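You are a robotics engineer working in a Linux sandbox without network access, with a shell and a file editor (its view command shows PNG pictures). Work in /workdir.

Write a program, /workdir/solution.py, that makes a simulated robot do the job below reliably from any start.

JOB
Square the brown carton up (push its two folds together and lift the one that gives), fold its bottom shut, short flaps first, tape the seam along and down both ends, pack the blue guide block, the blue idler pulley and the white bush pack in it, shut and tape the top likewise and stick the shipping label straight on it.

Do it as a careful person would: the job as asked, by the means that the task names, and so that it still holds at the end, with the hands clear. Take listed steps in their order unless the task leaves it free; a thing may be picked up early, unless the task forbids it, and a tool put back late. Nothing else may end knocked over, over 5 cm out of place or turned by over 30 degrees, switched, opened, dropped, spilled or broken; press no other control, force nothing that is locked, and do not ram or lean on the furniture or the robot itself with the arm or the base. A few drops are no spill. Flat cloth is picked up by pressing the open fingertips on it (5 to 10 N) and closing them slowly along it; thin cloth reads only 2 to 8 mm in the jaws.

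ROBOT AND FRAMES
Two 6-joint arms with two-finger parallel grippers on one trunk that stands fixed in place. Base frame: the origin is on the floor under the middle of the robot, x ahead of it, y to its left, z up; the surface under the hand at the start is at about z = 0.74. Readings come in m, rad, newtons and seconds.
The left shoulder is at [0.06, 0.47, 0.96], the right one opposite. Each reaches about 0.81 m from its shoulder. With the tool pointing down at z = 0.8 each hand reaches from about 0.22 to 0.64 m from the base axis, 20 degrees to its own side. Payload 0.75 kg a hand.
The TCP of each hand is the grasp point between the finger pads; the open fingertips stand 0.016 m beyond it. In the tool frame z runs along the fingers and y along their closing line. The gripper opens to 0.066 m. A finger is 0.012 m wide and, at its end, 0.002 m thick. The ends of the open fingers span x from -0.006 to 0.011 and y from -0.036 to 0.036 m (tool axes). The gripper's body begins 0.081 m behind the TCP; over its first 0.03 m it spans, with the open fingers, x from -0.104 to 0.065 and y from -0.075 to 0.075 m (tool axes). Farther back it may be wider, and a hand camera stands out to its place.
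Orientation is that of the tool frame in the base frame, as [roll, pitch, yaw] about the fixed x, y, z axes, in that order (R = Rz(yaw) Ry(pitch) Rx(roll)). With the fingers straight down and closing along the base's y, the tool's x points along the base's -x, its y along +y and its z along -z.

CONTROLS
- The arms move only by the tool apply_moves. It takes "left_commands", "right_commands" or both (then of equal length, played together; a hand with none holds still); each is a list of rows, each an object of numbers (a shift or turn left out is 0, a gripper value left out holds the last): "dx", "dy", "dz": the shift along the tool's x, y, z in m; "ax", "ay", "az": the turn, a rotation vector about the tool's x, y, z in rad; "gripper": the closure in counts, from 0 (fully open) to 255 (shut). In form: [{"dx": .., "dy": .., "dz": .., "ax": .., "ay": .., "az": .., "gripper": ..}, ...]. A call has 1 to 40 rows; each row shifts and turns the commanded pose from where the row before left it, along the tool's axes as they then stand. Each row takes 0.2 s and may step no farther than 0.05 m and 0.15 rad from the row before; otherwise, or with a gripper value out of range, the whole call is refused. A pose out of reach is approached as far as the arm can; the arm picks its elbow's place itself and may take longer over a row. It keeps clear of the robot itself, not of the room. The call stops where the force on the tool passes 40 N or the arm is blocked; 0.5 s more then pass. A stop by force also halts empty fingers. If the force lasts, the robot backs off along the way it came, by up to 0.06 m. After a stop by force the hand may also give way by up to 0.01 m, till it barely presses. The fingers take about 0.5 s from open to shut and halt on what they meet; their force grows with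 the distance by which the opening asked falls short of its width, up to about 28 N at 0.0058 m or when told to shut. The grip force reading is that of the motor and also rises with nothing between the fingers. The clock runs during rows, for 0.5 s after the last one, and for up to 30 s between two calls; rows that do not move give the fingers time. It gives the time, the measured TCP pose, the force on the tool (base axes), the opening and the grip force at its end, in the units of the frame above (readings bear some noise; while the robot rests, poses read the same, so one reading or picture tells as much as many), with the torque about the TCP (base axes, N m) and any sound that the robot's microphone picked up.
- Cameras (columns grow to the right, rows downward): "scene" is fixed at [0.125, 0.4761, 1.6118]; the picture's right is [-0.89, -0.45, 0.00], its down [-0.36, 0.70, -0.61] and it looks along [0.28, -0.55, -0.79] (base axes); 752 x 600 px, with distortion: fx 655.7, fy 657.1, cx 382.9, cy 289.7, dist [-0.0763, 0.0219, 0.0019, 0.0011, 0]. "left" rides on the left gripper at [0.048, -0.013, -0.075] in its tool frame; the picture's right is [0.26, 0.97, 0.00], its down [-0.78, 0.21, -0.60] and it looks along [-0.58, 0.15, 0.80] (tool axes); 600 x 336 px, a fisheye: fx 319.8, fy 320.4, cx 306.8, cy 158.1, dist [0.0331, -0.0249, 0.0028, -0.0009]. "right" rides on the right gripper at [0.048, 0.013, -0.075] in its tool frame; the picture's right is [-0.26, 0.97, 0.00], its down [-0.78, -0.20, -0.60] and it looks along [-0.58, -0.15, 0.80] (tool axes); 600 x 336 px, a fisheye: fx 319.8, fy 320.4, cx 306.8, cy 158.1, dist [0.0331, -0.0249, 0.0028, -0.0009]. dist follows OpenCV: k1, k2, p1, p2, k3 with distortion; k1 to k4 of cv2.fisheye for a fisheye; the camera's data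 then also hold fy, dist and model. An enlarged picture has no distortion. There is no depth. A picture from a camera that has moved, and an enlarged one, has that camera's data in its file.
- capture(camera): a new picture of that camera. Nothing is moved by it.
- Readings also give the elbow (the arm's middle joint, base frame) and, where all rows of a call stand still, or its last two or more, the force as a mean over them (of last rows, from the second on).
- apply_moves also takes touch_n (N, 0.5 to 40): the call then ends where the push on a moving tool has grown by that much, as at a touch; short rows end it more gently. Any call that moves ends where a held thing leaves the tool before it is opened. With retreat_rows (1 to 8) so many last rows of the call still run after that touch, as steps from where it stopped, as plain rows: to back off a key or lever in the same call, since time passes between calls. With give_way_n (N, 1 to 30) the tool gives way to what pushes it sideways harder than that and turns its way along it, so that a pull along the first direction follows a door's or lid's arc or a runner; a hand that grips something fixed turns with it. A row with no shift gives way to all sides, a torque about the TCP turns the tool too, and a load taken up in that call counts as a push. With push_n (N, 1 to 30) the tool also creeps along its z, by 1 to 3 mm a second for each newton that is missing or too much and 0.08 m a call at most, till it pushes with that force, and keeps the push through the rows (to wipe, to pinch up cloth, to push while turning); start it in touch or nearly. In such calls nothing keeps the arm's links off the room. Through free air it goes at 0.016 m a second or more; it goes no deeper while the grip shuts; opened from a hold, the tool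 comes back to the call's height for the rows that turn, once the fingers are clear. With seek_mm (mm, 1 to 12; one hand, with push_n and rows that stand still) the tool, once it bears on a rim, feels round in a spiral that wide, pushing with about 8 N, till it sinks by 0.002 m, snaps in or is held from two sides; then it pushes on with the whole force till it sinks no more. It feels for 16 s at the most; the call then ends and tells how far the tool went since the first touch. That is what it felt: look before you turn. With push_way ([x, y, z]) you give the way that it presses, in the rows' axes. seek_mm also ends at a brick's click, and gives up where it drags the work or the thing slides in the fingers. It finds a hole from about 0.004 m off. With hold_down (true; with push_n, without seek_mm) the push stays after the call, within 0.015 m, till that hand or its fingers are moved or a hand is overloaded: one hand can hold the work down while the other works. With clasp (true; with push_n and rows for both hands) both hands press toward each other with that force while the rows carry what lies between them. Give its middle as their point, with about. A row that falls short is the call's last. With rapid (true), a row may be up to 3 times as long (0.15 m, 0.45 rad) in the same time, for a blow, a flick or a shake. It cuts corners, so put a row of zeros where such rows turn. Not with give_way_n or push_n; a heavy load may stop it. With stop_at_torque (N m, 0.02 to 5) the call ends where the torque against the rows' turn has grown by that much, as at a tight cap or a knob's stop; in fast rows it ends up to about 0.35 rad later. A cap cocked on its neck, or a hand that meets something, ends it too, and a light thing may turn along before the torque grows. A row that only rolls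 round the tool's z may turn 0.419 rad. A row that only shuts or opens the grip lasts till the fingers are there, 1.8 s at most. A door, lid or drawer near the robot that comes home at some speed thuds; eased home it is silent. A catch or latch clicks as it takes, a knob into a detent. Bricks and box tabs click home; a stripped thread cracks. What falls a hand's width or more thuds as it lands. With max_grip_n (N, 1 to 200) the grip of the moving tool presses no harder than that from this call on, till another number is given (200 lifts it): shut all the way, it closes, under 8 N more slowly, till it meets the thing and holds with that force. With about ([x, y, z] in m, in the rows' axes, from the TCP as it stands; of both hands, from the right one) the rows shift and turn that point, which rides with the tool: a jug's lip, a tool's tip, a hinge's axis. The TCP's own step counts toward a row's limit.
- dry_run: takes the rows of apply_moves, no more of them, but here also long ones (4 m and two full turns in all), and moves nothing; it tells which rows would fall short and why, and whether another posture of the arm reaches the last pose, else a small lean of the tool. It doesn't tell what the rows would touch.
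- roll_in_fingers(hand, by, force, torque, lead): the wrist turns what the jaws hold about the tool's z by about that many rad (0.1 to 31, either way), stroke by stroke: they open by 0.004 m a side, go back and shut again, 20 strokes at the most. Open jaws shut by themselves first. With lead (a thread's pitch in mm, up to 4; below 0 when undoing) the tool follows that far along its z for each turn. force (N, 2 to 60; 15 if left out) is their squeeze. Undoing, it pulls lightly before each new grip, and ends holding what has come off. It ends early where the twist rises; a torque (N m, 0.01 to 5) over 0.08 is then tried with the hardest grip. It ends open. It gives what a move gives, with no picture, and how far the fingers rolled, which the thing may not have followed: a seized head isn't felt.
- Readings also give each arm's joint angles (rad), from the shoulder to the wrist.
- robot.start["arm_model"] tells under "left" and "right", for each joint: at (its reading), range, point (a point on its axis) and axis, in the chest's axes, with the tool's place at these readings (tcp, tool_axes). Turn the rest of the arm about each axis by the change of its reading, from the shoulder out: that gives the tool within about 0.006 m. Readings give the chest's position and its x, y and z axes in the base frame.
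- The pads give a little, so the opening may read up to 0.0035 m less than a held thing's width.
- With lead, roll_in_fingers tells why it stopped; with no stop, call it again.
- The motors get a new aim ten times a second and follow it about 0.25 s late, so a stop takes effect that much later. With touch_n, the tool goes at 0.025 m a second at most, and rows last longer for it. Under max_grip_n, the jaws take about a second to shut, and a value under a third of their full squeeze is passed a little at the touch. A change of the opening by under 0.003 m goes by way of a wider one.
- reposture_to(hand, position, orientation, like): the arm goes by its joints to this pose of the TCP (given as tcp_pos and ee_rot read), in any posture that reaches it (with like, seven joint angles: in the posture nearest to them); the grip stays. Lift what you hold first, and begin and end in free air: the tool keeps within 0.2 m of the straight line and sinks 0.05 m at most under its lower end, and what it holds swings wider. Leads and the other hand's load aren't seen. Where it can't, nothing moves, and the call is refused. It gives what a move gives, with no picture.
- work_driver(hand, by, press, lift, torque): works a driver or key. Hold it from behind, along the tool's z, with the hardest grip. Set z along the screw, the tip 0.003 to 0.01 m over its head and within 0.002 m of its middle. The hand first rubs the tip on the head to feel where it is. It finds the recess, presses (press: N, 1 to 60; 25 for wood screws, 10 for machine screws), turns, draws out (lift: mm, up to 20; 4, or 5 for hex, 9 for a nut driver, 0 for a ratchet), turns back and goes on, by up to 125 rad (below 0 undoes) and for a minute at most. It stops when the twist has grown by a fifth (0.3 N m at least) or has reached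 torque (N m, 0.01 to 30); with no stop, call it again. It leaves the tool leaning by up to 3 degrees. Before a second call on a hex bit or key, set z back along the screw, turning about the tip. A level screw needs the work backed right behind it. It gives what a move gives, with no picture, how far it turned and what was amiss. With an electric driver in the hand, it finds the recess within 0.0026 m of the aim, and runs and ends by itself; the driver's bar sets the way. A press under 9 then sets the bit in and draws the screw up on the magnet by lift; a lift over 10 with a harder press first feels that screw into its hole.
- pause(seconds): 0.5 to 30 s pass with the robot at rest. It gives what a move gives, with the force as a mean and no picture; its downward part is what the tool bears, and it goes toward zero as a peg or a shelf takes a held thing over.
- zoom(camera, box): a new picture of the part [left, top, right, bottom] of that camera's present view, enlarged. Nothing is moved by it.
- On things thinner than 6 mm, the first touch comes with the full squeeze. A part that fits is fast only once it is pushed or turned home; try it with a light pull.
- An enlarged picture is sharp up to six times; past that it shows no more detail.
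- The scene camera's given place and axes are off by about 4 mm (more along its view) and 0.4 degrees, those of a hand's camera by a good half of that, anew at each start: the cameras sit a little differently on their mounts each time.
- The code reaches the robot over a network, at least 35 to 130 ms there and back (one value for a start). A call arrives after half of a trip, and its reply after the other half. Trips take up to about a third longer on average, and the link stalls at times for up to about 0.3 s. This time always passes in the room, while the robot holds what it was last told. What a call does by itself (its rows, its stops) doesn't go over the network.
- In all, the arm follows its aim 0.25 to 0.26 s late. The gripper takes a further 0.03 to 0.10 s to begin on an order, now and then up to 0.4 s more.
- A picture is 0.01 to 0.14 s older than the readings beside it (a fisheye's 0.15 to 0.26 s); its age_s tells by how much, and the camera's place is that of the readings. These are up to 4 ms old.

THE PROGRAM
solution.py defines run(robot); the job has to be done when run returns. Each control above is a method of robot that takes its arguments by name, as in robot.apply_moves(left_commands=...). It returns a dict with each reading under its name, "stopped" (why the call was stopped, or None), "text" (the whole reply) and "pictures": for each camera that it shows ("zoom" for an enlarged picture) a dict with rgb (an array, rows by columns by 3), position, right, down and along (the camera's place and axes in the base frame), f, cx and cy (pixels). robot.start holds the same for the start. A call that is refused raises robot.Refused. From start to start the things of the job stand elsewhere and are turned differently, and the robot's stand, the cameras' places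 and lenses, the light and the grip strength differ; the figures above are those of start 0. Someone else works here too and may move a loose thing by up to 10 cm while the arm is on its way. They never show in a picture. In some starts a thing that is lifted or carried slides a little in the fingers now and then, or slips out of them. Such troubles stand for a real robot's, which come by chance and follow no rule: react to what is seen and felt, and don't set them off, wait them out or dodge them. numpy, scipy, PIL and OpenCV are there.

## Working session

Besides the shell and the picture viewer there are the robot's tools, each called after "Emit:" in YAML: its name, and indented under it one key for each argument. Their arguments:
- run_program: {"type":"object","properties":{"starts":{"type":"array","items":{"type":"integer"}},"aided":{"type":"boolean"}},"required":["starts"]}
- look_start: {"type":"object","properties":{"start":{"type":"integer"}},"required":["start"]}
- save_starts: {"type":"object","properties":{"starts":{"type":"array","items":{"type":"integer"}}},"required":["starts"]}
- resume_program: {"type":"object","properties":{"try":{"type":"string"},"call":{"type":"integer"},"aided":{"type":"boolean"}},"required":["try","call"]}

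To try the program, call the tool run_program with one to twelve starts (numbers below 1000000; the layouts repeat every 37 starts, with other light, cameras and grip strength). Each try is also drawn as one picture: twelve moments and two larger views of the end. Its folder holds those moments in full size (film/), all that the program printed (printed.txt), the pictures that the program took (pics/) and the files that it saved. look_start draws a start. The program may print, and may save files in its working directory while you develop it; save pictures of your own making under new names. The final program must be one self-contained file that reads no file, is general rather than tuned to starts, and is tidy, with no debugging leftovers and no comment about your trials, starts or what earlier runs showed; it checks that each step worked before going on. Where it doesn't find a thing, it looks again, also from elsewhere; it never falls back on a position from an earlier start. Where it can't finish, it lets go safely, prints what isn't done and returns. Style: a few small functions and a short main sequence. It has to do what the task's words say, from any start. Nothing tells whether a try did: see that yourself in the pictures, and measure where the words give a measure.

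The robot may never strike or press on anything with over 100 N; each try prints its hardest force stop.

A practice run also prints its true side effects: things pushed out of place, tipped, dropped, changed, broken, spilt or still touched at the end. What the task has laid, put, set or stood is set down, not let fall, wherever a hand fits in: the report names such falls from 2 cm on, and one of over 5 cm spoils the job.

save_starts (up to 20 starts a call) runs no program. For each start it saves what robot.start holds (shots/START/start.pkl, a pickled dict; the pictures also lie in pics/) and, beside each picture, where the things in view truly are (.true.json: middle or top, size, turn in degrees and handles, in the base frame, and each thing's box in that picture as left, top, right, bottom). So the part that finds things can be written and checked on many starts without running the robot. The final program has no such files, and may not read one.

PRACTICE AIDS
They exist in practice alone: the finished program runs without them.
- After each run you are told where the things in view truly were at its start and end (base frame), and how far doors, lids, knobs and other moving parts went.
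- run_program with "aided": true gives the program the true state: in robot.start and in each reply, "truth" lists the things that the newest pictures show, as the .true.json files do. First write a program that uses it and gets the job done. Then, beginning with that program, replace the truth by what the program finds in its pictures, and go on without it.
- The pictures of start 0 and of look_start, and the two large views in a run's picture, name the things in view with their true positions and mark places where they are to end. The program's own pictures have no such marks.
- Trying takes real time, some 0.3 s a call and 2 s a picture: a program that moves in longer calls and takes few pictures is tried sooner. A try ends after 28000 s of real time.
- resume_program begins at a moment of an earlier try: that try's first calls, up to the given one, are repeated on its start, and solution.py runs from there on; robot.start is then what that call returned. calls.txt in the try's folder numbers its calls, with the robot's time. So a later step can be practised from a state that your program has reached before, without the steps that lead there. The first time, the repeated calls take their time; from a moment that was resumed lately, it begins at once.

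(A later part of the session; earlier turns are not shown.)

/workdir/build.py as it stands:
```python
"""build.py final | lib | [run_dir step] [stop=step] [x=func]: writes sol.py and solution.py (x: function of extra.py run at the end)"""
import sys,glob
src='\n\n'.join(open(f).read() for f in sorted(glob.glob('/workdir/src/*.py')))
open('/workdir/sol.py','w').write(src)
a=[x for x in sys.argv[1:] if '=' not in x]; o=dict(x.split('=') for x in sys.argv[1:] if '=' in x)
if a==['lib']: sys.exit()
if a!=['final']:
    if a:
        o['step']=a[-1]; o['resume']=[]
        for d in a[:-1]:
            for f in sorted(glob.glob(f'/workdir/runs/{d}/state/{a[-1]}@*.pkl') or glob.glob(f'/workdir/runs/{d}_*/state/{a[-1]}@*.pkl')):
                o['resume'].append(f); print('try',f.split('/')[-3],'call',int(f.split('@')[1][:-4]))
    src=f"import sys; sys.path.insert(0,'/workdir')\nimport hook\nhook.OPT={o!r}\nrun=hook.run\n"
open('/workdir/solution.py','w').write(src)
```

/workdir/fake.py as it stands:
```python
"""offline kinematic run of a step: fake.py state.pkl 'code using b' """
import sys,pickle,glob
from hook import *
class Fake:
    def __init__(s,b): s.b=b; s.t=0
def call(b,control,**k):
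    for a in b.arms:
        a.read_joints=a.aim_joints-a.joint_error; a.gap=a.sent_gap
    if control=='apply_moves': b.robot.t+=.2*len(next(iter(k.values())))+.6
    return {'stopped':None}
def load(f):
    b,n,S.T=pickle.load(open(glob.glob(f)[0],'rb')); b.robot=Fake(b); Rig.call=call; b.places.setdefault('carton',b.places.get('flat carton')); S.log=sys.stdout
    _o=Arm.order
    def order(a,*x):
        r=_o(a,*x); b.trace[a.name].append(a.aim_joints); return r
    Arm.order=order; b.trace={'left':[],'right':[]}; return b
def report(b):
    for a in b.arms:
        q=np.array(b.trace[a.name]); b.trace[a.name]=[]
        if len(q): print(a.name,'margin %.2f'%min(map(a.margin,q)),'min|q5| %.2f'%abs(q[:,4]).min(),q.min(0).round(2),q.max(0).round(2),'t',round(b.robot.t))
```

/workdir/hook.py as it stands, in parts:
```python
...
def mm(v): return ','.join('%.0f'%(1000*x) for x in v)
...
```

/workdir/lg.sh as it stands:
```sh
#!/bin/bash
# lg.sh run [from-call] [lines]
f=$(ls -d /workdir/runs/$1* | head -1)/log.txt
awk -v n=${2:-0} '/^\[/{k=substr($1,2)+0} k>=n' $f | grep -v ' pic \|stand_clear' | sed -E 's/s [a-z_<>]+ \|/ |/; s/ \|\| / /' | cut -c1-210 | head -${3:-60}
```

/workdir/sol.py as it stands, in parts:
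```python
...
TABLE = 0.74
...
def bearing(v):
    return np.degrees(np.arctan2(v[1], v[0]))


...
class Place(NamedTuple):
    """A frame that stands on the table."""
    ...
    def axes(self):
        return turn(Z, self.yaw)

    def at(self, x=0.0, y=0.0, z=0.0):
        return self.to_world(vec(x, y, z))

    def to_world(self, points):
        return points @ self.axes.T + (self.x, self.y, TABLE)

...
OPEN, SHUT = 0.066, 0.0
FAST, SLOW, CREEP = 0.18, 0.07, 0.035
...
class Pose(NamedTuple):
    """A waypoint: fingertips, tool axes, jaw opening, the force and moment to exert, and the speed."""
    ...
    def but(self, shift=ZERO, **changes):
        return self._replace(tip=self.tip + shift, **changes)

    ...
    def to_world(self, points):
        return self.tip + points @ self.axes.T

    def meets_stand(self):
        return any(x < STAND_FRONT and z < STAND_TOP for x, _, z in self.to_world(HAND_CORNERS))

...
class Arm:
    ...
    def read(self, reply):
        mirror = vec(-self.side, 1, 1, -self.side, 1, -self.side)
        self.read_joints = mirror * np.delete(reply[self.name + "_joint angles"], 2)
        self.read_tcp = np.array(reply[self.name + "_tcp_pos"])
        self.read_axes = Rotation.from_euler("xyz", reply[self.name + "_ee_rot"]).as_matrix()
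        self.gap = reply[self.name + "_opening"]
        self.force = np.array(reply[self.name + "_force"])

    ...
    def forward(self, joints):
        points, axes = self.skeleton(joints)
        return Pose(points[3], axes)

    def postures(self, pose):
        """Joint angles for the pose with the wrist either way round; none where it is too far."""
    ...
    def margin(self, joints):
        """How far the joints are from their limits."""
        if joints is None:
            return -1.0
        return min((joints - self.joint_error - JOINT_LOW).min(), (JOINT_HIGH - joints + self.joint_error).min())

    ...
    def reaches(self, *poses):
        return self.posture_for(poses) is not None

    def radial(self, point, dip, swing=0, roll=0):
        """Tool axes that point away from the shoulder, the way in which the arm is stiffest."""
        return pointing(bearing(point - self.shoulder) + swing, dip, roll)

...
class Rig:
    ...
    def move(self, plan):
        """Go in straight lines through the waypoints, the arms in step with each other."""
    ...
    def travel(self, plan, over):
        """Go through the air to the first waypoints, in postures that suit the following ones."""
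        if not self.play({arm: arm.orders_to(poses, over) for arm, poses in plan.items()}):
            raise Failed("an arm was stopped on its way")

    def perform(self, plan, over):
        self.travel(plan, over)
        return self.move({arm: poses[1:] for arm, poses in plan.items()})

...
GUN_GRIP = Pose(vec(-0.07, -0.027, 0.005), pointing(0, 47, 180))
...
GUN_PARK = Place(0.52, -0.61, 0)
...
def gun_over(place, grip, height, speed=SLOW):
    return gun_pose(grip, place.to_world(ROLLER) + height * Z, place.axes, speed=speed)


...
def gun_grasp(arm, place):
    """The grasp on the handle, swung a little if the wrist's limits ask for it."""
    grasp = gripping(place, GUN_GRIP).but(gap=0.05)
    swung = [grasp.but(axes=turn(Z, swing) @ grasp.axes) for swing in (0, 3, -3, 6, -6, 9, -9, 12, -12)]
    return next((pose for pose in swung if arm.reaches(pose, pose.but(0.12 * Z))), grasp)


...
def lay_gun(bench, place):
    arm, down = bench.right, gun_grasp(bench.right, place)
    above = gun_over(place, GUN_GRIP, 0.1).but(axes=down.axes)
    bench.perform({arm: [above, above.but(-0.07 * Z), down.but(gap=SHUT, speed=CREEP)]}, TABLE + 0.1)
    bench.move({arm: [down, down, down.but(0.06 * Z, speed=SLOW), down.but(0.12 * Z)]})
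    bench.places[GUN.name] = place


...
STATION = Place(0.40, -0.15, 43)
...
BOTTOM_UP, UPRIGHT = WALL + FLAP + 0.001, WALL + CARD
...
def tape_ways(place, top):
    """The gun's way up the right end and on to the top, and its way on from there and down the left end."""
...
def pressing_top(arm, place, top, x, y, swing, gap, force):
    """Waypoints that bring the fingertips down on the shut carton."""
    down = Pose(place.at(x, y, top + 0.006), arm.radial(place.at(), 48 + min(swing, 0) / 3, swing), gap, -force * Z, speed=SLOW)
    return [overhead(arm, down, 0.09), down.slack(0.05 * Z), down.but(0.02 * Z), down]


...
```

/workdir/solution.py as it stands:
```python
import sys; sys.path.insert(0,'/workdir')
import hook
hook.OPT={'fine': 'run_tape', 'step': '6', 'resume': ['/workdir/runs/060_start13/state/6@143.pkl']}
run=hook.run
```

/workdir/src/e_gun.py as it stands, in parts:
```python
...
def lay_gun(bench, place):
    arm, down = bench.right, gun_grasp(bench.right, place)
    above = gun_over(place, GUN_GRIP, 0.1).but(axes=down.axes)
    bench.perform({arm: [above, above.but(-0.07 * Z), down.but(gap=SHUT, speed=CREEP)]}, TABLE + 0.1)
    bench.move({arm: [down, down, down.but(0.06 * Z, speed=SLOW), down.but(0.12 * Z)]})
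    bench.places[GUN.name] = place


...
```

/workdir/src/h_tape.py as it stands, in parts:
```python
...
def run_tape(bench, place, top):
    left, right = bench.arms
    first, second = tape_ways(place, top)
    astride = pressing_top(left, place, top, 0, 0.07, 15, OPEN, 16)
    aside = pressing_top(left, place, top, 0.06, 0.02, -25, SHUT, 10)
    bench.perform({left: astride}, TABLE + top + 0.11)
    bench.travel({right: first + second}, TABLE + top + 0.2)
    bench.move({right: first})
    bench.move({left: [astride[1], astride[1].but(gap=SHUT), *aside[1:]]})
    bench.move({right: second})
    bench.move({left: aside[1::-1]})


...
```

```bash
cd /workdir && cat hook.py && cat extra.py
```

```text
import sys,os,pickle,time,traceback,shutil
import sol
from sol import *
np.set_printoptions(precision=3,suppress=True,linewidth=220)
OPT={}
class S: th=2; C=None; stale=''; n=0; T={}; fresh=set(); clock=0; log=None; b=None
def log(*a): print(*a,file=S.log,flush=True)
def say(*a): print(*a); log(*a)
def mm(v): return ','.join('%.0f'%(1000*x) for x in v)
def who():
    f=sys._getframe(2); o=[]
    while f and len(o)<2:
        if f.f_code.co_name not in ('call','play','move','travel','perform','look','run','<lambda>','call_','play_','move_','<module>','_run_code','_run_module_as_main','_run_module_code','run_path'): o.append(f.f_code.co_name)
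        f=f.f_back
    return '<'.join(o)
def tplaces(T):
    o={}
    for th,k,dy,off in ((BLOCK,'blue guide block',90,0),(PULLEY,'blue idler pulley',0,0),(PACK,'white bush pack',0,0),(LABEL,'shipping label',90,0),(FLAT,'brown carton',90,(0,-.085)),(GUN,'red tape gun',0,0)):
        if k not in T: continue
        t=T[k]; p=Place(*t['centre'][:2],t['yaw']+dy)
        if off: p=Place(*p.at(*off)[:2],p.yaw)
        if th is GUN: p=Place(*Place(*t['handles'][0][:2],p.yaw).at(.124,.027)[:2],p.yaw)
        o[th.name]=p
    return o
def cpose(T,fresh=None):
    """true middle of the walls, axes (bottom->top, toward left wall, front->back) and wall angle"""
    fresh=fresh or S.fresh or set(T); th=S.th
    for n,f in (('left wall',0),('right wall',0),('back wall',180)):
        if n in fresh: th=S.th=abs(f-T[n]['now'])
    u=vec(0,-cos(th),sin(th)); n=vec(0,sin(th),cos(th))*.00175; A=[];B=[]
    for w,c,h in (('front',-.085*u-.00175*Z,.0505),('back',.085*u+.00175*Z,.0505),('left',.12*Y+n,.047),('right',-.12*Y-n,.047)):
        for k,key,p in (('brown carton' if w=='front' else w+' wall','centre',c),(w+' top flap','pivot',c+h*X),(w+' bottom flap','pivot',c-h*X)):
            if k in fresh: A.append(p); B.append(T[k][key])
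    A=np.array(A);B=np.array(B)
    if len(A)>2 and np.linalg.svd(A-A.mean(0))[1][1]>.01:
        R=Rotation.align_vectors(B-B.mean(0),A-A.mean(0))[0].as_matrix(); S.C=(B.mean(0)-R@A.mean(0),R); S.stale=''
    else: S.stale='?'
    return S.C
def truth():
    T=S.T; o=''
    if T and cpose(T):
        c,R=S.C; o+=f"C{S.stale} {mm(c)} y{wrap(bearing(R[:,1])-90):.0f} up{np.degrees(np.arctan2(R[2,0],R[2,2])):.0f} p{np.degrees(np.arcsin(R[2,1])):.0f} w{S.th:.0f}"
    for n in sorted(S.fresh):
        if abs(T[n].get('now',0))>=1 and 'wall' not in n: o+=' %s%d'%(''.join(w[0] for w in n.split()[:2]),T[n]['now'])
    return o
_call,_play,_locate=Rig.call,Rig.play,sol.locate
def call_(s,control,**k):
    r=_call(s,control,**k); S.n+=1; S.clock=r.get('clock',S.clock)
    if 'truth' in r:
        S.fresh={t['name'].replace('brown carton ','') for t in r['truth']}
        for t in r['truth']: S.T[t['name'].replace('brown carton ','')]=t
    known=('left_','right_','chest','clock','truth','pictures','text','stopped','left joints allow','right joints allow','taken','stops so')
    ex={a:b for a,b in r.items() if not a.startswith(known) and 'times;' not in a}
    if ex or r['stopped']: (log if list(ex)==['heard'] and not r['stopped'] else say)('  ! call',S.n,who(),r['stopped'] or '',ex)
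    if control=='apply_moves' and 'scene' in r.get('pictures',{}): cv2.imwrite(f'my/m{S.n:03d}.jpg',r['pictures']['scene']['rgb'][:,:,::-1])
    if control=='capture':
        c=k['camera']; p=r['pictures'][c]; cv2.imwrite(f'my/{S.n:03d}_{c}.png',p['rgb'][:,:,::-1])
        pickle.dump({'cam':{k:v for k,v in p.items() if k!='rgb'},'T':S.T,'fresh':S.fresh,'b':s,'who':who()},open(f'my/{S.n:03d}_{c}.pkl','wb')); log(f'[{S.n}] pic {c}',who())
    return r
def play_(s,orders):
    ok=_play(s,orders); o=f'[{S.n}] {S.clock:.0f}s {who()}'
    for a in s.arms:
        if a in orders or a.aim.push.any(): o+=f' | {a.name[0]} {mm(a.pose.tip)} e {mm(a.pose.tip-a.aim.tip)} f {mm(a.force/1000)} o{a.gap*1000:.0f}'
    for a in s.arms:
        for k in ('red tape gun','blue guide block','blue idler pulley','white bush pack','shipping label'):
            if k in S.fresh and a.gap<.06 and norm(a.pose.tip-S.T[k]['centre'])<.1: o+=f" <{k.split()[-1]} "+' '.join(mm((x-a.pose.tip)@a.pose.axes) for x in [S.T[k]['centre']]+S.T[k].get('handles',[]))+f" t{S.T[k]['tilt']}>"
    log(o,'||',truth()); return ok
def locate_(view,thing,place,reach,swing):
    p,m=_locate(view,thing,place,reach,swing); t=tplaces(S.T).get(thing.name)
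    if 'carton' in thing.name and S.T and cpose(S.T):
        c,R=S.C; t=Place(c[0],c[1],bearing(R[:,1])-90)
        if thing.corners[:,0].max()>.13: t=Place(*t.at(0,-.085*(1-cos(S.th)))[:2],t.yaw)
    if 'fit_errors' not in who(): log(f'    see {thing.name}{thing.corners[:,2].max()*1000:.0f} {mm(p[:2])} y{p.yaw:.1f} m{m:.2f}',f'ERR {mm(vec(*p[:2])-t[:2])} y{wrap(p.yaw-t.yaw,180):.1f}' if t else '')
    return p,m
_fit=sol.fit_errors
def fit_(b,views,place):
    r=_fit(b,views,place); log('    FIT',len(views),round(r*1e3,2),[mm(a.joint_error) for a in b.arms],[mm(a.camera_error) for a in b.arms],mm(b.scene_error)); return r
sol.fit_errors=fit_
Rig.__getstate__=lambda s:{k:v for k,v in s.__dict__.items() if k!='robot'}
_move=Rig.move
def move_(s,plan):
    if not any(w in who() for w in OPT.get('fine','-').split(',')): return _move(s,plan)
    for i in range(max(map(len,plan.values()))):
        ok=_move(s,{a:[p[min(i,len(p)-1)]] for a,p in plan.items()})
        if not ok: break
    return ok
def run(robot):
    Rig.move=move_
    Rig.call,Rig.play,sol.locate=call_,play_,locate_
    os.makedirs('my',exist_ok=True); os.makedirs('state',exist_ok=True); S.log=open('log.txt','w'); shutil.copy('/workdir/sol.py','sol.txt')
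    steps=getattr(sol,'STEPS',[]); first=0
    if 'resume' in OPT:
        c=[pickle.load(open(f,'rb')) for f in OPT['resume']]
        b,S.n,S.T=min(c,key=lambda x:sum(norm(a.read_tcp-robot.start[a.name+'_tcp_pos']) for a in x[0].arms)); b.robot=robot; b.places.setdefault('carton',b.places.get('flat carton')); first=int(OPT['step'])
    else:
        b=Bench(robot)
        for t in robot.start.get('truth',[]): S.T[t['name'].replace('brown carton ','')]=t
    S.b=b
    def keep(i):
        if i!=first: b.wait(.5)
        pickle.dump((b,S.n,S.T),open(f'state/{i}@{S.n}.pkl','wb'))
    try:
        for i in range(first,int(OPT.get('stop',len(steps)))+1):
            keep(i)
            if i==int(OPT.get('stop',len(steps))): break
            log('=====',i,steps[i][0]); steps[i][1](b)
        if 'x' in OPT:
            import extra; getattr(extra,OPT['x'])(b)
        say(f'DONE {S.clock:.0f}s call {S.n}',truth())
    except Failed as e: say(f'FAILED step {i} call {S.n} {S.clock:.0f}s:',e,truth()); log(traceback.format_exc())
    except Exception: say(traceback.format_exc()[-900:])
def view(f):
    d=pickle.load(open(f[:-3]+'pkl','rb')); b=d['b']; n=f.split('_')[-1][:-4]
    v=View(dict(d['cam'],rgb=cv2.imread(f[:-3]+'png')[:,:,::-1]),b.tints[n],getattr(b,n,None)).correct(b.scene_error); v.d=d; return v
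_ot=Arm.orders_to
def ot_(a,poses,over):
    try: return _ot(a,poses,over)
    except Failed:
        for p in poses: log('   ',mm(p.tip),'STAND' if p.meets_stand() else '',*['%.2f %s'%(a.margin(q),q.round(1)) for q in a.postures(p)])
        raise
Arm.orders_to=ot_
from hook import *
def creep(b):
    p=find_box(b,BOTTOM_UP+FLAP)
    for i in range(3): fold_short(b,p,BOTTOM_UP) if i==0 else again(b,p)
    fold_long(b,p,BOTTOM_UP)
def again(b,p):
    arc=lambda *st:{a:[on_short_flap(a,p,BOTTOM_UP,*s) for s in st] for a in b.arms}
    b.move(arc([70],[96,5],[112,5],[128,5])); b.wait(30); b.move(arc([110],[90],[70]))
    b.move({a:[overhead(a,a.aim,.09)] for a in b.arms})
```

```bash
cd /workdir && python3 build.py lib && cat > tmp/t1.py <<'E'
import sys; sys.path.insert(0,'/workdir')
from fake import *
b=load('runs/060_start13/state/6@*')
L=b.left
for top in (BOTTOM_UP,UPRIGHT):
  for pl in (STATION,Place(.42,-.17,43),Place(.38,-.13,43)):
    print(top,pl,'radial',round(bearing(pl.at()-L.shoulder)))
    for (x,y) in ((0,.07),(.06,.02),(.06,.07),(-.06,.05)):
      o=f'  {x,y}'
      for sw in (-25,0,15,30):
        ds=[d for d in range(25,80,1) if L.reaches(*[Pose(pl.at(x,y,top+h),L.radial(pl.at(),d,sw)) for h in (.006,.056)])]
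        o+=f' sw{sw}: {min(ds,default=0)}-{max(ds,default=0)}'
      print(o)
E
python3 tmp/t1.py
```

```text
0.187 Place(x=0.4, y=-0.15, yaw=43) radial -61
  (0, 0.07) sw-25: 25-65 sw0: 25-67 sw15: 25-66 sw30: 25-63
  (0.06, 0.02) sw-25: 25-53 sw0: 25-58 sw15: 25-57 sw30: 25-54
  (0.06, 0.07) sw-25: 25-67 sw0: 25-70 sw15: 25-70 sw30: 25-68
  (-0.06, 0.05) sw-25: 25-55 sw0: 25-57 sw15: 25-55 sw30: 25-49
0.187 Place(x=0.42, y=-0.17, yaw=43) radial -61
  (0, 0.07) sw-25: 25-57 sw0: 25-60 sw15: 25-59 sw30: 25-55
  (0.06, 0.02) sw-25: 25-44 sw0: 25-51 sw15: 25-50 sw30: 25-46
  (0.06, 0.07) sw-25: 25-60 sw0: 25-63 sw15: 25-63 sw30: 25-60
  (-0.06, 0.05) sw-25: 25-48 sw0: 25-50 sw15: 25-47 sw30: 25-39
0.187 Place(x=0.38, y=-0.13, yaw=43) radial -62
  (0, 0.07) sw-25: 25-72 sw0: 25-73 sw15: 25-73 sw30: 25-71
  (0.06, 0.02) sw-25: 25-61 sw0: 25-65 sw15: 25-65 sw30: 25-62
  (0.06, 0.07) sw-25: 25-75 sw0: 25-77 sw15: 25-77 sw30: 25-76
  (-0.06, 0.05) sw-25: 25-63 sw0: 25-64 sw15: 25-62 sw30: 25-57
0.10450000000000001 Place(x=0.4, y=-0.15, yaw=43) radial -61
  (0, 0.07) sw-25: 25-72 sw0: 25-74 sw15: 25-73 sw30: 25-71
  (0.06, 0.02) sw-25: 25-60 sw0: 25-64 sw15: 25-64 sw30: 25-61
  (0.06, 0.07) sw-25: 25-75 sw0: 25-77 sw15: 25-77 sw30: 25-76
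  (-0.06, 0.05) sw-25: 25-62 sw0: 25-64 sw15: 25-62 sw30: 25-57
0.10450000000000001 Place(x=0.42, y=-0.17, yaw=43) radial -61
  (0, 0.07) sw-25: 25-64 sw0: 25-67 sw15: 25-66 sw30: 25-62
  (0.06, 0.02) sw-25: 25-51 sw0: 25-57 sw15: 25-56 sw30: 25-53
  (0.06, 0.07) sw-25: 25-67 sw0: 25-70 sw15: 25-70 sw30: 25-68
  (-0.06, 0.05) sw-25: 25-54 sw0: 25-57 sw15: 25-54 sw30: 25-47
0.10450000000000001 Place(x=0.38, y=-0.13, yaw=43) radial -62
  (0, 0.07) sw-25: 25-79 sw0: 25-79 sw15: 25-79 sw30: 25-79
  (0.06, 0.02) sw-25: 25-69 sw0: 25-72 sw15: 25-71 sw30: 25-70
  (0.06, 0.07) sw-25: 25-79 sw0: 25-79 sw15: 25-79 sw30: 25-79
  (-0.06, 0.05) sw-25: 25-70 sw0: 25-71 sw15: 25-69 sw30: 25-66
```

```bash
cd /workdir && cat > tmp/t1.py <<'E'
import sys; sys.path.insert(0,'/workdir')
from fake import *
b=load('runs/060_start13/state/6@*')
L=b.left
pl=STATION; top=BOTTOM_UP
for p in pressing_top(L,pl,top,0,.07,15,OPEN,16)+pressing_top(L,pl,top,.06,.02,-25,SHUT,10):
    print(mm(p.tip),*['%.2f %s'%(L.margin(q),q.round(2)) for q in L.postures(p)])
R=b.right
for top in (BOTTOM_UP,UPRIGHT):
  print()
  for p in sum(tape_ways(pl,top),[]):
    print(mm(p.tip),p.meets_stand(),mm(p.to_world(HAND_CORNERS).min(0)),*['%.2f %s'%(R.margin(q),q.round(2)) for q in R.postures(p)])
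E
python3 tmp/t1.py
```

```text
352,-99,1023 0.60 [-1.18  0.53  1.06  0.32  0.88 -0.49] 0.27 [-1.18  0.53  1.06 -2.82 -0.88  2.65]
352,-99,983 0.68 [-1.18  0.54  1.17  0.36  0.76 -0.55] 0.30 [-1.18  0.54  1.17 -2.78 -0.76  2.6 ]
352,-99,953 0.65 [-1.18  0.56  1.24  0.4   0.68 -0.59] 0.34 [-1.18  0.56  1.24 -2.75 -0.68  2.55]
352,-99,933 0.63 [-1.18  0.58  1.27  0.42  0.63 -0.63] 0.37 [-1.18  0.58  1.27 -2.72 -0.63  2.51]
430,-94,1023 0.39 [-0.84  0.69  0.86 -0.63  0.94  0.87] 0.39 [-0.84  0.69  0.86  2.51 -0.94 -2.27]
430,-94,983 0.51 [-0.84  0.7   0.98 -0.69  0.84  0.97] 0.51 [-0.84  0.7   0.98  2.45 -0.84 -2.17]
430,-94,953 0.50 [-0.84  0.72  1.04 -0.75  0.78  1.05] 0.50 [-0.84  0.72  1.04  2.39 -0.78 -2.09]
430,-94,933 0.48 [-0.84  0.73  1.08 -0.79  0.74  1.11] 0.48 [-0.84  0.73  1.08  2.35 -0.74 -2.04]

599,-328,1165 False 493,-465,1165 0.39 [-0.01  0.4   0.87  0.75  1.41 -0.55] 0.39 [-0.01  0.4   0.87 -2.39 -1.41  2.6 ]
646,-379,1012 False 564,-532,971 0.28 [-0.19  0.88  0.76  1.22  1.6  -0.48] 0.25 [-0.19  0.88  0.76 -1.92 -1.6   2.66]
639,-372,952 False 557,-525,911 0.32 [-0.18  0.89  0.95  1.22  1.52 -0.66] 0.32 [-0.18  0.89  0.95 -1.92 -1.52  2.48]
626,-357,952 False 544,-510,911 0.39 [-0.16  0.82  1.08  1.23  1.48 -0.71] 0.37 [-0.16  0.82  1.08 -1.91 -1.48  2.43]
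626,-357,952 False 544,-510,911 0.39 [-0.16  0.82  1.08  1.23  1.48 -0.71] 0.37 [-0.16  0.82  1.08 -1.91 -1.48  2.43]
626,-357,992 False 544,-510,951 0.44 [-0.16  0.77  1.03  1.23  1.51 -0.62] 0.34 [-0.16  0.77  1.03 -1.91 -1.51  2.52]
586,-315,1077 False 491,-455,1071 0.79 [-0.01  0.36  1.26  0.92  1.24 -0.72] 0.61 [-0.01  0.36  1.26 -2.22 -1.24  2.42]
522,-246,1120 False 397,-369,1130 1.05 [ 0.32  0.02  1.52  0.41  0.87 -0.57] 0.38 [ 0.32  0.02  1.52 -2.73 -0.87  2.57]
458,-178,1120 False 334,-301,1130 1.15 [ 0.58 -0.07  1.63  0.18  0.78 -0.25] 0.15 [ 0.58 -0.07  1.63 -2.96 -0.78  2.89]
311,-20,1119 False 174,-123,1119 0.96 [ 1.31  0.11  1.44 -0.73  1.07  0.6 ] 0.48 [ 1.31  0.11  1.44  2.41 -1.07 -2.55]
256,40,1085 False 114,-43,1067 0.73 [ 1.55  0.43  1.21 -1.07  1.38  0.6 ] 0.47 [ 1.55  0.43  1.21  2.07 -1.38 -2.54]
223,75,1031 False 73,-0,984 0.50 [ 1.65  0.71  1.04 -1.28  1.55  0.51] 0.30 [ 1.65  0.71  1.04  1.86 -1.55 -2.63]
223,75,973 False 73,-0,926 0.44 [ 1.65  0.77  1.13 -1.28  1.51  0.65] 0.34 [ 1.65  0.77  1.13  1.86 -1.51 -2.49]
217,82,973 False 66,7,926 0.40 [ 1.66  0.8   1.07 -1.28  1.52  0.63] 0.33 [ 1.66  0.8   1.07  1.86 -1.52 -2.51]
241,56,1047 False 100,-36,1041 0.80 [ 1.54  0.41  1.28 -0.94  1.22  0.79] 0.63 [ 1.54  0.41  1.28  2.2  -1.22 -2.35]
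262,33,1109 False 130,-81,1114 0.84 [ 1.41  0.21  1.32 -0.66  1.07  0.74] 0.52 [ 1.41  0.21  1.32  2.48 -1.07 -2.4 ]
304,-11,1186 False 179,-135,1196 0.74 [ 1.22  0.08  1.22 -0.38  1.1   0.51] 0.23 [ 1.22  0.08  1.22  2.76 -1.1  -2.63]

599,-328,1083 False 493,-465,1082 0.75 [-0.01  0.34  1.23  0.81  1.19 -0.77] 0.66 [-0.01  0.34  1.23 -2.33 -1.19  2.37]
646,-379,929 False 564,-532,889 0.25 [-0.19  0.96  0.89  1.22  1.53 -0.68] 0.25 [-0.19  0.96  0.89 -1.92 -1.53  2.47]
639,-372,869 False 557,-525,829 0.19 [-0.18  1.02  0.98  1.24  1.47 -0.81] 0.19 [-0.18  1.02  0.98 -1.91 -1.47  2.33]
626,-357,869 False 544,-510,829 0.25 [-0.16  0.96  1.1   1.25  1.43 -0.87] 0.25 [-0.16  0.96  1.1  -1.89 -1.43  2.27]
626,-357,869 False 544,-510,829 0.25 [-0.16  0.96  1.1   1.25  1.43 -0.87] 0.25 [-0.16  0.96  1.1  -1.89 -1.43  2.27]
626,-357,909 False 544,-510,869 0.33 [-0.16  0.88  1.1   1.24  1.45 -0.8 ] 0.33 [-0.16  0.88  1.1  -1.9  -1.45  2.34]
586,-315,994 False 491,-455,988 0.80 [-0.01  0.41  1.46  1.01  1.1  -0.94] 0.75 [-0.01  0.41  1.46 -2.14 -1.1   2.2 ]
522,-246,1037 False 397,-369,1047 1.16 [ 0.32  0.05  1.77  0.54  0.63 -0.76] 0.51 [ 0.32  0.05  1.77 -2.6  -0.63  2.39]
458,-178,1037 False 334,-301,1047 1.25 [ 0.58 -0.04  1.87  0.26  0.51 -0.35] 0.23 [ 0.58 -0.04  1.87 -2.88 -0.51  2.8 ]
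311,-20,1037 False 174,-123,1036 1.07 [ 1.31  0.14  1.68 -0.86  0.88  0.83] 0.71 [ 1.31  0.14  1.68  2.28 -0.88 -2.31]
256,40,1002 False 114,-43,984 0.73 [ 1.55  0.48  1.4  -1.13  1.26  0.82] 0.59 [ 1.55  0.48  1.4   2.01 -1.26 -2.32]
223,75,948 False 73,-0,901 0.40 [ 1.65  0.81  1.15 -1.29  1.49  0.71] 0.36 [ 1.65  0.81  1.15  1.85 -1.49 -2.43]
223,75,890 True 73,-0,843 0.30 [ 1.65  0.91  1.17 -1.3   1.46  0.82] 0.30 [ 1.65  0.91  1.17  1.84 -1.46 -2.32]
217,82,890 True 66,7,843 0.27 [ 1.66  0.94  1.11 -1.29  1.48  0.8 ] 0.27 [ 1.66  0.94  1.11  1.85 -1.48 -2.35]
241,56,965 False 100,-36,959 0.73 [ 1.54  0.48  1.45 -1.03  1.09  1.01] 0.73 [ 1.54  0.48  1.45  2.11 -1.09 -2.13]
262,33,1026 False 130,-81,1031 0.98 [ 1.41  0.23  1.56 -0.78  0.87  0.95] 0.64 [ 1.41  0.23  1.56  2.36 -0.87 -2.19]
304,-11,1104 False 179,-135,1114 1.07 [ 1.22  0.05  1.55 -0.46  0.84  0.65] 0.31 [ 1.22  0.05  1.55  2.68 -0.84 -2.49]
```

```bash
cd /workdir && python3 - <<'E'
s=open('src/h_tape.py').read()
s=s.replace("""    bench.perform({left: astride}, TABLE + top + 0.11)
""","""    bench.travel({left: astride + aside}, TABLE + top + 0.11)
    bench.move({left: astride})
""")
open('src/h_tape.py','w').write(s)
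E
python3 build.py lib && cat > tmp/t1.py <<'E'
import sys; sys.path.insert(0,'/workdir')
from fake import *
b=load('runs/060_start13/state/6@*')
R=b.right
g=gun_grasp(R,GUN_PARK)
b.perform({R:[g.but(.12*Z),g,gun_over(GUN_PARK,GUN_GRIP,.1)]},.9); report(b)
run_tape(b,STATION,BOTTOM_UP)
q=np.array(b.trace['right'])
for j in q[:40:2]:
    p=R.forward(j); print(j.round(2),mm(p.tip),(p.axes@GUN_GRIP.axes.T)[2].round(2))
report(b)
lay_gun(b,GUN_PARK)
q=np.array(b.trace['right'])
for j in q[:40:2]:
    p=R.forward(j); print(j.round(2),mm(p.tip),(p.axes@GUN_GRIP.axes.T)[2].round(2))
report(b)
E
python3 tmp/t1.py; python3 build.py 060 6 fine=run_tape
```

```text
right margin 0.64 min|q5| 0.40 [-0.6   0.04  1.34  1.04  0.4  -1.82] [0.01 0.53 2.32 2.25 1.54 1.25] t 16
[-0.6  -0.48  2.31  1.61  0.4   1.07] 435,-627,1128 [ 0.51 -0.35  0.78]
[-0.54 -0.32  2.16  1.52  0.5   0.9 ] 485,-603,1128 [ 0.41 -0.54  0.74]
[-0.48 -0.19  2.01  1.42  0.61  0.73] 526,-573,1130 [ 0.29 -0.7   0.66]
[-0.41 -0.06  1.86  1.33  0.72  0.56] 559,-539,1130 [ 0.13 -0.82  0.56]
[-0.35  0.04  1.7   1.24  0.82  0.39] 584,-502,1132 [-0.04 -0.9   0.44]
[-0.29  0.14  1.55  1.15  0.93  0.22] 602,-466,1128 [-0.23 -0.92  0.33]
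[-0.23  0.22  1.4   1.06  1.04  0.05] 612,-430,1129 [-0.42 -0.88  0.21]
[-0.16  0.29  1.25  0.97  1.14 -0.12] 616,-397,1131 [-0.6  -0.79  0.12]
[-0.1   0.36  1.1   0.88  1.25 -0.29] 617,-367,1130 [-0.76 -0.65  0.06]
[-0.04  0.39  0.94  0.79  1.35 -0.46] 605,-340,1154 [-0.89 -0.45  0.01]
[-0.01  0.4   0.87  0.75  1.41 -0.55] 599,-328,1165 [-0.94 -0.34  0.  ]
[-0.03  0.42  0.88  0.79  1.41 -0.55] 602,-332,1153 [-0.92 -0.39  0.  ]
[-0.06  0.47  0.9   0.88  1.43 -0.56] 610,-340,1130 [-0.87 -0.49 -0.  ]
[-0.09  0.53  0.91  0.95  1.45 -0.56] 617,-348,1106 [-0.82 -0.58 -0.  ]
[-0.12  0.61  0.9   1.02  1.48 -0.56] 624,-355,1082 [-0.75 -0.66  0.  ]
[-0.15  0.69  0.87  1.09  1.52 -0.55] 632,-363,1059 [-0.67 -0.74  0.  ]
[-0.17  0.78  0.83  1.16  1.56 -0.52] 639,-371,1035 [-0.59 -0.81  0.  ]
[-0.19  0.88  0.76  1.22  1.6  -0.48] 646,-379,1012 [-0.5  -0.87  0.  ]
[-0.19  0.87  0.85  1.22  1.56 -0.56] 643,-376,988 [-0.5  -0.87  0.  ]
[-0.19  0.88  0.92  1.22  1.54 -0.63] 641,-373,964 [-0.5  -0.87 -0.  ]
left margin 0.39 min|q5| 0.07 [-1.27  0.13  0.86 -2.62 -0.67 -0.63] [-0.84  0.73  1.64  0.42  0.94  2.39] t 70
right margin 0.28 min|q5| 0.40 [-0.6  -0.48  0.76 -1.28  0.4  -0.73] [1.66 0.89 2.31 1.61 1.6  1.07] t 70
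[ 1.22  0.08  1.22 -0.38  1.1   0.51] 304,-11,1186 [-1.  0. -0.]
[ 1.05  0.09  1.32 -0.2   1.04  0.56] 349,-36,1137 [-0.98 -0.17  0.12]
[ 0.89  0.1   1.42 -0.02  0.98  0.61] 390,-69,1095 [-0.91 -0.33  0.24]
[0.72 0.11 1.52 0.16 0.91 0.66] 427,-109,1058 [-0.8  -0.47  0.36]
[0.56 0.12 1.62 0.34 0.85 0.71] 461,-156,1026 [-0.66 -0.57  0.49]
[0.39 0.13 1.72 0.52 0.78 0.76] 491,-210,999 [-0.5  -0.62  0.6 ]
[0.23 0.14 1.82 0.7  0.72 0.81] 516,-271,974 [-0.33 -0.62  0.71]
[0.06 0.15 1.92 0.88 0.65 0.86] 532,-340,950 [-0.18 -0.56  0.81]
[-0.11  0.16  2.01  1.06  0.59  0.92] 537,-415,927 [-0.06 -0.45  0.89]
[-0.27  0.17  2.11  1.24  0.53  0.97] 526,-493,901 [ 0.01 -0.31  0.95]
[-0.44  0.18  2.21  1.42  0.46  1.02] 497,-569,874 [ 0.03 -0.15  0.99]
[-0.6   0.19  2.31  1.61  0.4   1.07] 450,-637,845 [-0.  0.  1.]
[-0.6   0.23  2.32  1.7   0.4   0.96] 450,-637,833 [-0.  0.  1.]
[-0.6   0.3   2.32  1.89  0.42  0.76] 450,-637,810 [-0.  0.  1.]
[-0.6   0.38  2.32  2.04  0.45  0.59] 450,-637,787 [-0.  0.  1.]
[-0.6   0.44  2.32  2.14  0.48  0.48] 450,-637,769 [0. 0. 1.]
[-0.6   0.49  2.31  2.2   0.5   0.41] 450,-637,757 [-0.  0.  1.]
[-0.6   0.53  2.3   2.25  0.52  0.35] 450,-637,745 [0. 0. 1.]
[-0.6   0.53  2.3   2.25  0.52  0.35] 450,-637,745 [0. 0. 1.]
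[-0.6   0.49  2.31  2.2   0.5   0.41] 450,-637,757 [-0.  0.  1.]
right margin 0.68 min|q5| 0.40 [-0.6   0.08  1.22 -0.38  0.4   0.35] [1.22 0.53 2.32 2.25 1.1  1.25] t 85
try 060_start13 call 143
```

```bash
cd /workdir && python3 - <<'E'
s=open('src/e_gun.py').read()
s=s.replace("down.but(gap=SHUT, speed=CREEP)]}, TABLE + 0.1)","down.but(gap=SHUT, speed=CREEP)]}, arm.aim.tip[2] - 0.03)")
open('src/e_gun.py','w').write(s)
E
python3 build.py 060 6 fine=run_tape
```

```text
try 060_start13 call 143
```

Emit:
resume_program:
  try: "060_start13"
  call: 143
  aided: true

```text
start 13: the program ran to its end; ended at 353 s after 11 calls; force stops 0; side effects: none; picture: runs/063_start13/film.png
truly, at the start (base frame, m): brown carton middle [0.354, -0.172, 0.742], turned 7.0 degrees; blue guide block middle [0.335, 0.077, 0.754], turned 50.0 degrees; brown carton inside top [0.359, -0.217, 0.828], turned 7.0 degrees; blue idler pulley middle [0.42, 0.301, 0.753], turned 165.0 degrees; white bush pack middle [0.368, 0.185, 0.755], turned 169.0 degrees; shipping label middle [0.546, 0.1, 0.815], turned -70.0 degrees; brown carton left wall middle [0.319, -0.176, 0.749], turned to 2.0 degrees (shut 90.0, open 0.0); brown carton left bottom flap middle [0.33, -0.266, 0.749], turned to 0.0 degrees (shut 90.0, open 0.0); brown carton front bottom flap middle [0.365, -0.265, 0.742], turned to 0.0 degrees (shut 90.0, open 0.0); brown carton left top flap middle [0.309, -0.087, 0.749], turned to 0.0 degrees (shut 90.0, open 0.0); brown carton front top flap middle [0.343, -0.079, 0.742], turned to 0.0 degrees (shut 90.0, open 0.0); brown carton back wall middle [0.523, -0.152, 0.752], turned to 178.0 degrees (shut 90.0, open 0.0); brown carton back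 bottom flap middle [0.534, -0.245, 0.752], turned to 0.0 degrees (shut 90.0, open 0.0); brown carton back top flap middle [0.512, -0.059, 0.752], turned to 0.0 degrees (shut 90.0, open 0.0); red tape gun middle [0.413, -0.453, 0.769], turned 17.0 degrees; label feeder middle [0.571, 0.109, 0.777], turned -70.0 degrees
truly, at the end (base frame, m): brown carton middle [0.336, -0.21, 0.876], turned -49.0 degrees; blue guide block middle [0.424, 0.439, 0.754], turned 90.0 degrees; brown carton inside top [0.402, -0.154, 0.921], turned -49.0 degrees; blue idler pulley middle [0.42, 0.301, 0.753], turned 165.0 degrees; white bush pack middle [0.306, 0.437, 0.755], turned 180.0 degrees; shipping label middle [0.546, 0.1, 0.815], turned -70.0 degrees; red tape gun middle [0.483, -0.616, 0.769], turned 0.0 degrees
truly, parts that move: brown carton left wall turns from 90 (shut) to 0 (open) degrees: 2 at the start, 2 to 92.4 on the way, 91.6 at the end; brown carton left bottom flap turns from 90 (shut) to 0 (open) degrees: 0 at the start, 0 to 137.4 on the way, 83 at the end; brown carton front bottom flap turns from 90 (shut) to 0 (open) degrees: 0 at the start, -0.4 to 0.2 on the way, -0.4 at the end; brown carton left top flap turns from 90 (shut) to 0 (open) degrees: 0 at the start, 0 to 1.2 on the way, 1.2 at the end; brown carton front top flap turns from 90 (shut) to 0 (open) degrees: 0 at the start, 0 to 0.1 on the way, 0.1 at the end; brown carton back wall turns from 90 (shut) to 0 (open) degrees: 178 at the start, 87.6 to 178 on the way, 88.4 at the end; brown carton back bottom flap turns from 90 (shut) to 0 (open) degrees: 0 at the start, -0.6 to 0 on the way, -0.6 at the end; brown carton back top flap turns from 90 (shut) to 0 (open) degrees: 0 at the start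, -1.2 to 0 on the way, -1 at the end
FAILED step 6 call 154 352s: the left hand cannot work at [ 0.427 -0.133  0.932] C? 401,-152,876 y41 up-90 p-0 w92
```

```bash
cd /workdir && ./lg.sh 063 0 40
```

```text
===== 6 fold the bottom
    see carton272 400,-153 y42.0 m0.76 ERR 38,106 y25.4
[148] 324 | l 304,-44,1035 e 1,1,2 f -2,3,-1 o0 | r 500,-262,1038 e 3,-1,4 f -7,-2,-2 o0 C 401,-153,876 y40 up-90 p0 w92 bt-1 lt1
[149] 330 | l 351,-93,889 e 3,1,-1 f 6,-10,3 o0 | r 454,-212,892 e 2,-1,2 f -2,2,4 o0 C 401,-152,876 y40 up-90 p0 w92 bt-1 lb137 lt1 rb139
[151] 343 | l 352,-99,1038 e -0,1,1 f -2,7,-3 o0 | r 451,-209,1040 e 2,-3,3 f -5,-2,-2 o0 C 401,-152,876 y41 up-90 p-0 w92 bt-1 lb83 lt1 rb86
    see carton272 400,-156 y40.5 m0.54 ERR -1,-4 y-0.0
    486,-82,1051  0.07 [-0.8  0.7  1.4 -2.5  0.8  3. ] 0.55 [-0.8  0.7  1.4  0.6 -0.8 -0.2]
    486,-82,991  -0.02 [-0.8  0.9  0.4 -0.4  1.1  0.6] -0.02 [-0.8  0.9  0.4  2.7 -1.1 -2.5]
    468,-97,997  -0.05 [-0.8  0.9  0.4 -0.4  1.2  0.5] -0.05 [-0.8  0.9  0.4  2.8 -1.2 -2.6]
    457,-107,997  -0.05 [-0.9  0.9  0.4 -0.3  1.1  0.5] -0.05 [-0.9  0.9  0.4  2.8 -1.1 -2.6]
    446,-117,993  -0.02 [-0.9  0.9  0.4 -0.3  1.1  0.5] -0.02 [-0.9  0.9  0.4  2.8 -1.1 -2.6]
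    436,-125,983  0.04 [-0.9  0.9  0.5 -0.3  1.1  0.5] 0.04 [-0.9  0.9  0.5  2.8 -1.1 -2.7]
    430,-130,971  0.10 [-0.9  0.9  0.6 -0.3  1.   0.5] 0.10 [-0.9  0.9  0.6  2.8 -1.  -2.6]
    426,-133,957  0.16 [-0.9  0.9  0.6 -0.3  1.   0.5] 0.16 [-0.9  0.9  0.6  2.8 -1.  -2.6]
    425,-134,944  0.21 [-0.9  0.9  0.7 -0.3  0.9  0.5] 0.21 [-0.9  0.9  0.7  2.8 -0.9 -2.6]
    427,-133,932  0.25 [-0.9  0.9  0.7 -0.4  0.9  0.5] 0.23 [-0.9  0.9  0.7  2.8 -0.9 -2.6]
FAILED step 6 call 154 352s: the left hand cannot work at [ 0.427 -0.133  0.932] C? 401,-152,876 y41 up-90 p-0 w92
Traceback (most recent call last):
  File "/workdir/hook.py", line 106, in run
    log('=====',i,steps[i][0]); steps[i][1](b)
                                ~~~~~~~~~~~^^^
  File "/workdir/sol.py", line 1183, in <lambda>
    ("fold the bottom", lambda b: close_flaps(b, BOTTOM_UP)), ("tape the bottom", lambda b: tape_seam(b, BOTTOM_UP))]
                                  ~~~~~~~~~~~^^^^^^^^^^^^^^
  File "/workdir/sol.py", line 1125, in close_flaps
    fold_long(bench, find_box(bench, top + FLAP), top)
    ~~~~~~~~~^^^^^^^^^^^^^^^^^^^^^^^^^^^^^^^^^^^^^^^^^
  File "/workdir/sol.py", line 1112, in fold_long
    bench.perform({arm: [overhead(arm, way[0], 0.06), *way] for arm, way in inwards.items()}, TABLE + top + 0.11)
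    ~~~~~~~~~~~~~^^^^^^^^^^^^^^^^^^^^^^^^^^^^^^^^^^^^^^^^^^^^^^^^^^^^^^^^^^^^^^^^^^^^^^^^^^^^^^^^^^^^^^^^^^^^^^^^
  File "/workdir/sol.py", line 382, in perform
    self.travel(plan, over)
    ~~~~~~~~~~~^^^^^^^^^^^^
  File "/workdir/sol.py", line 378, in travel
    if not self.play({arm: arm.orders_to(poses, over) for arm, poses in plan.items()}):
                           ~~~~~~~~~~~~~^^^^^^^^^^^^^
  File "/workdir/hook.py", line 117, in ot_
    try: return _ot(a,poses,over)
                ~~~^^^^^^^^^^^^^^
  File "/workdir/sol.py", line 321, in orders_to
```

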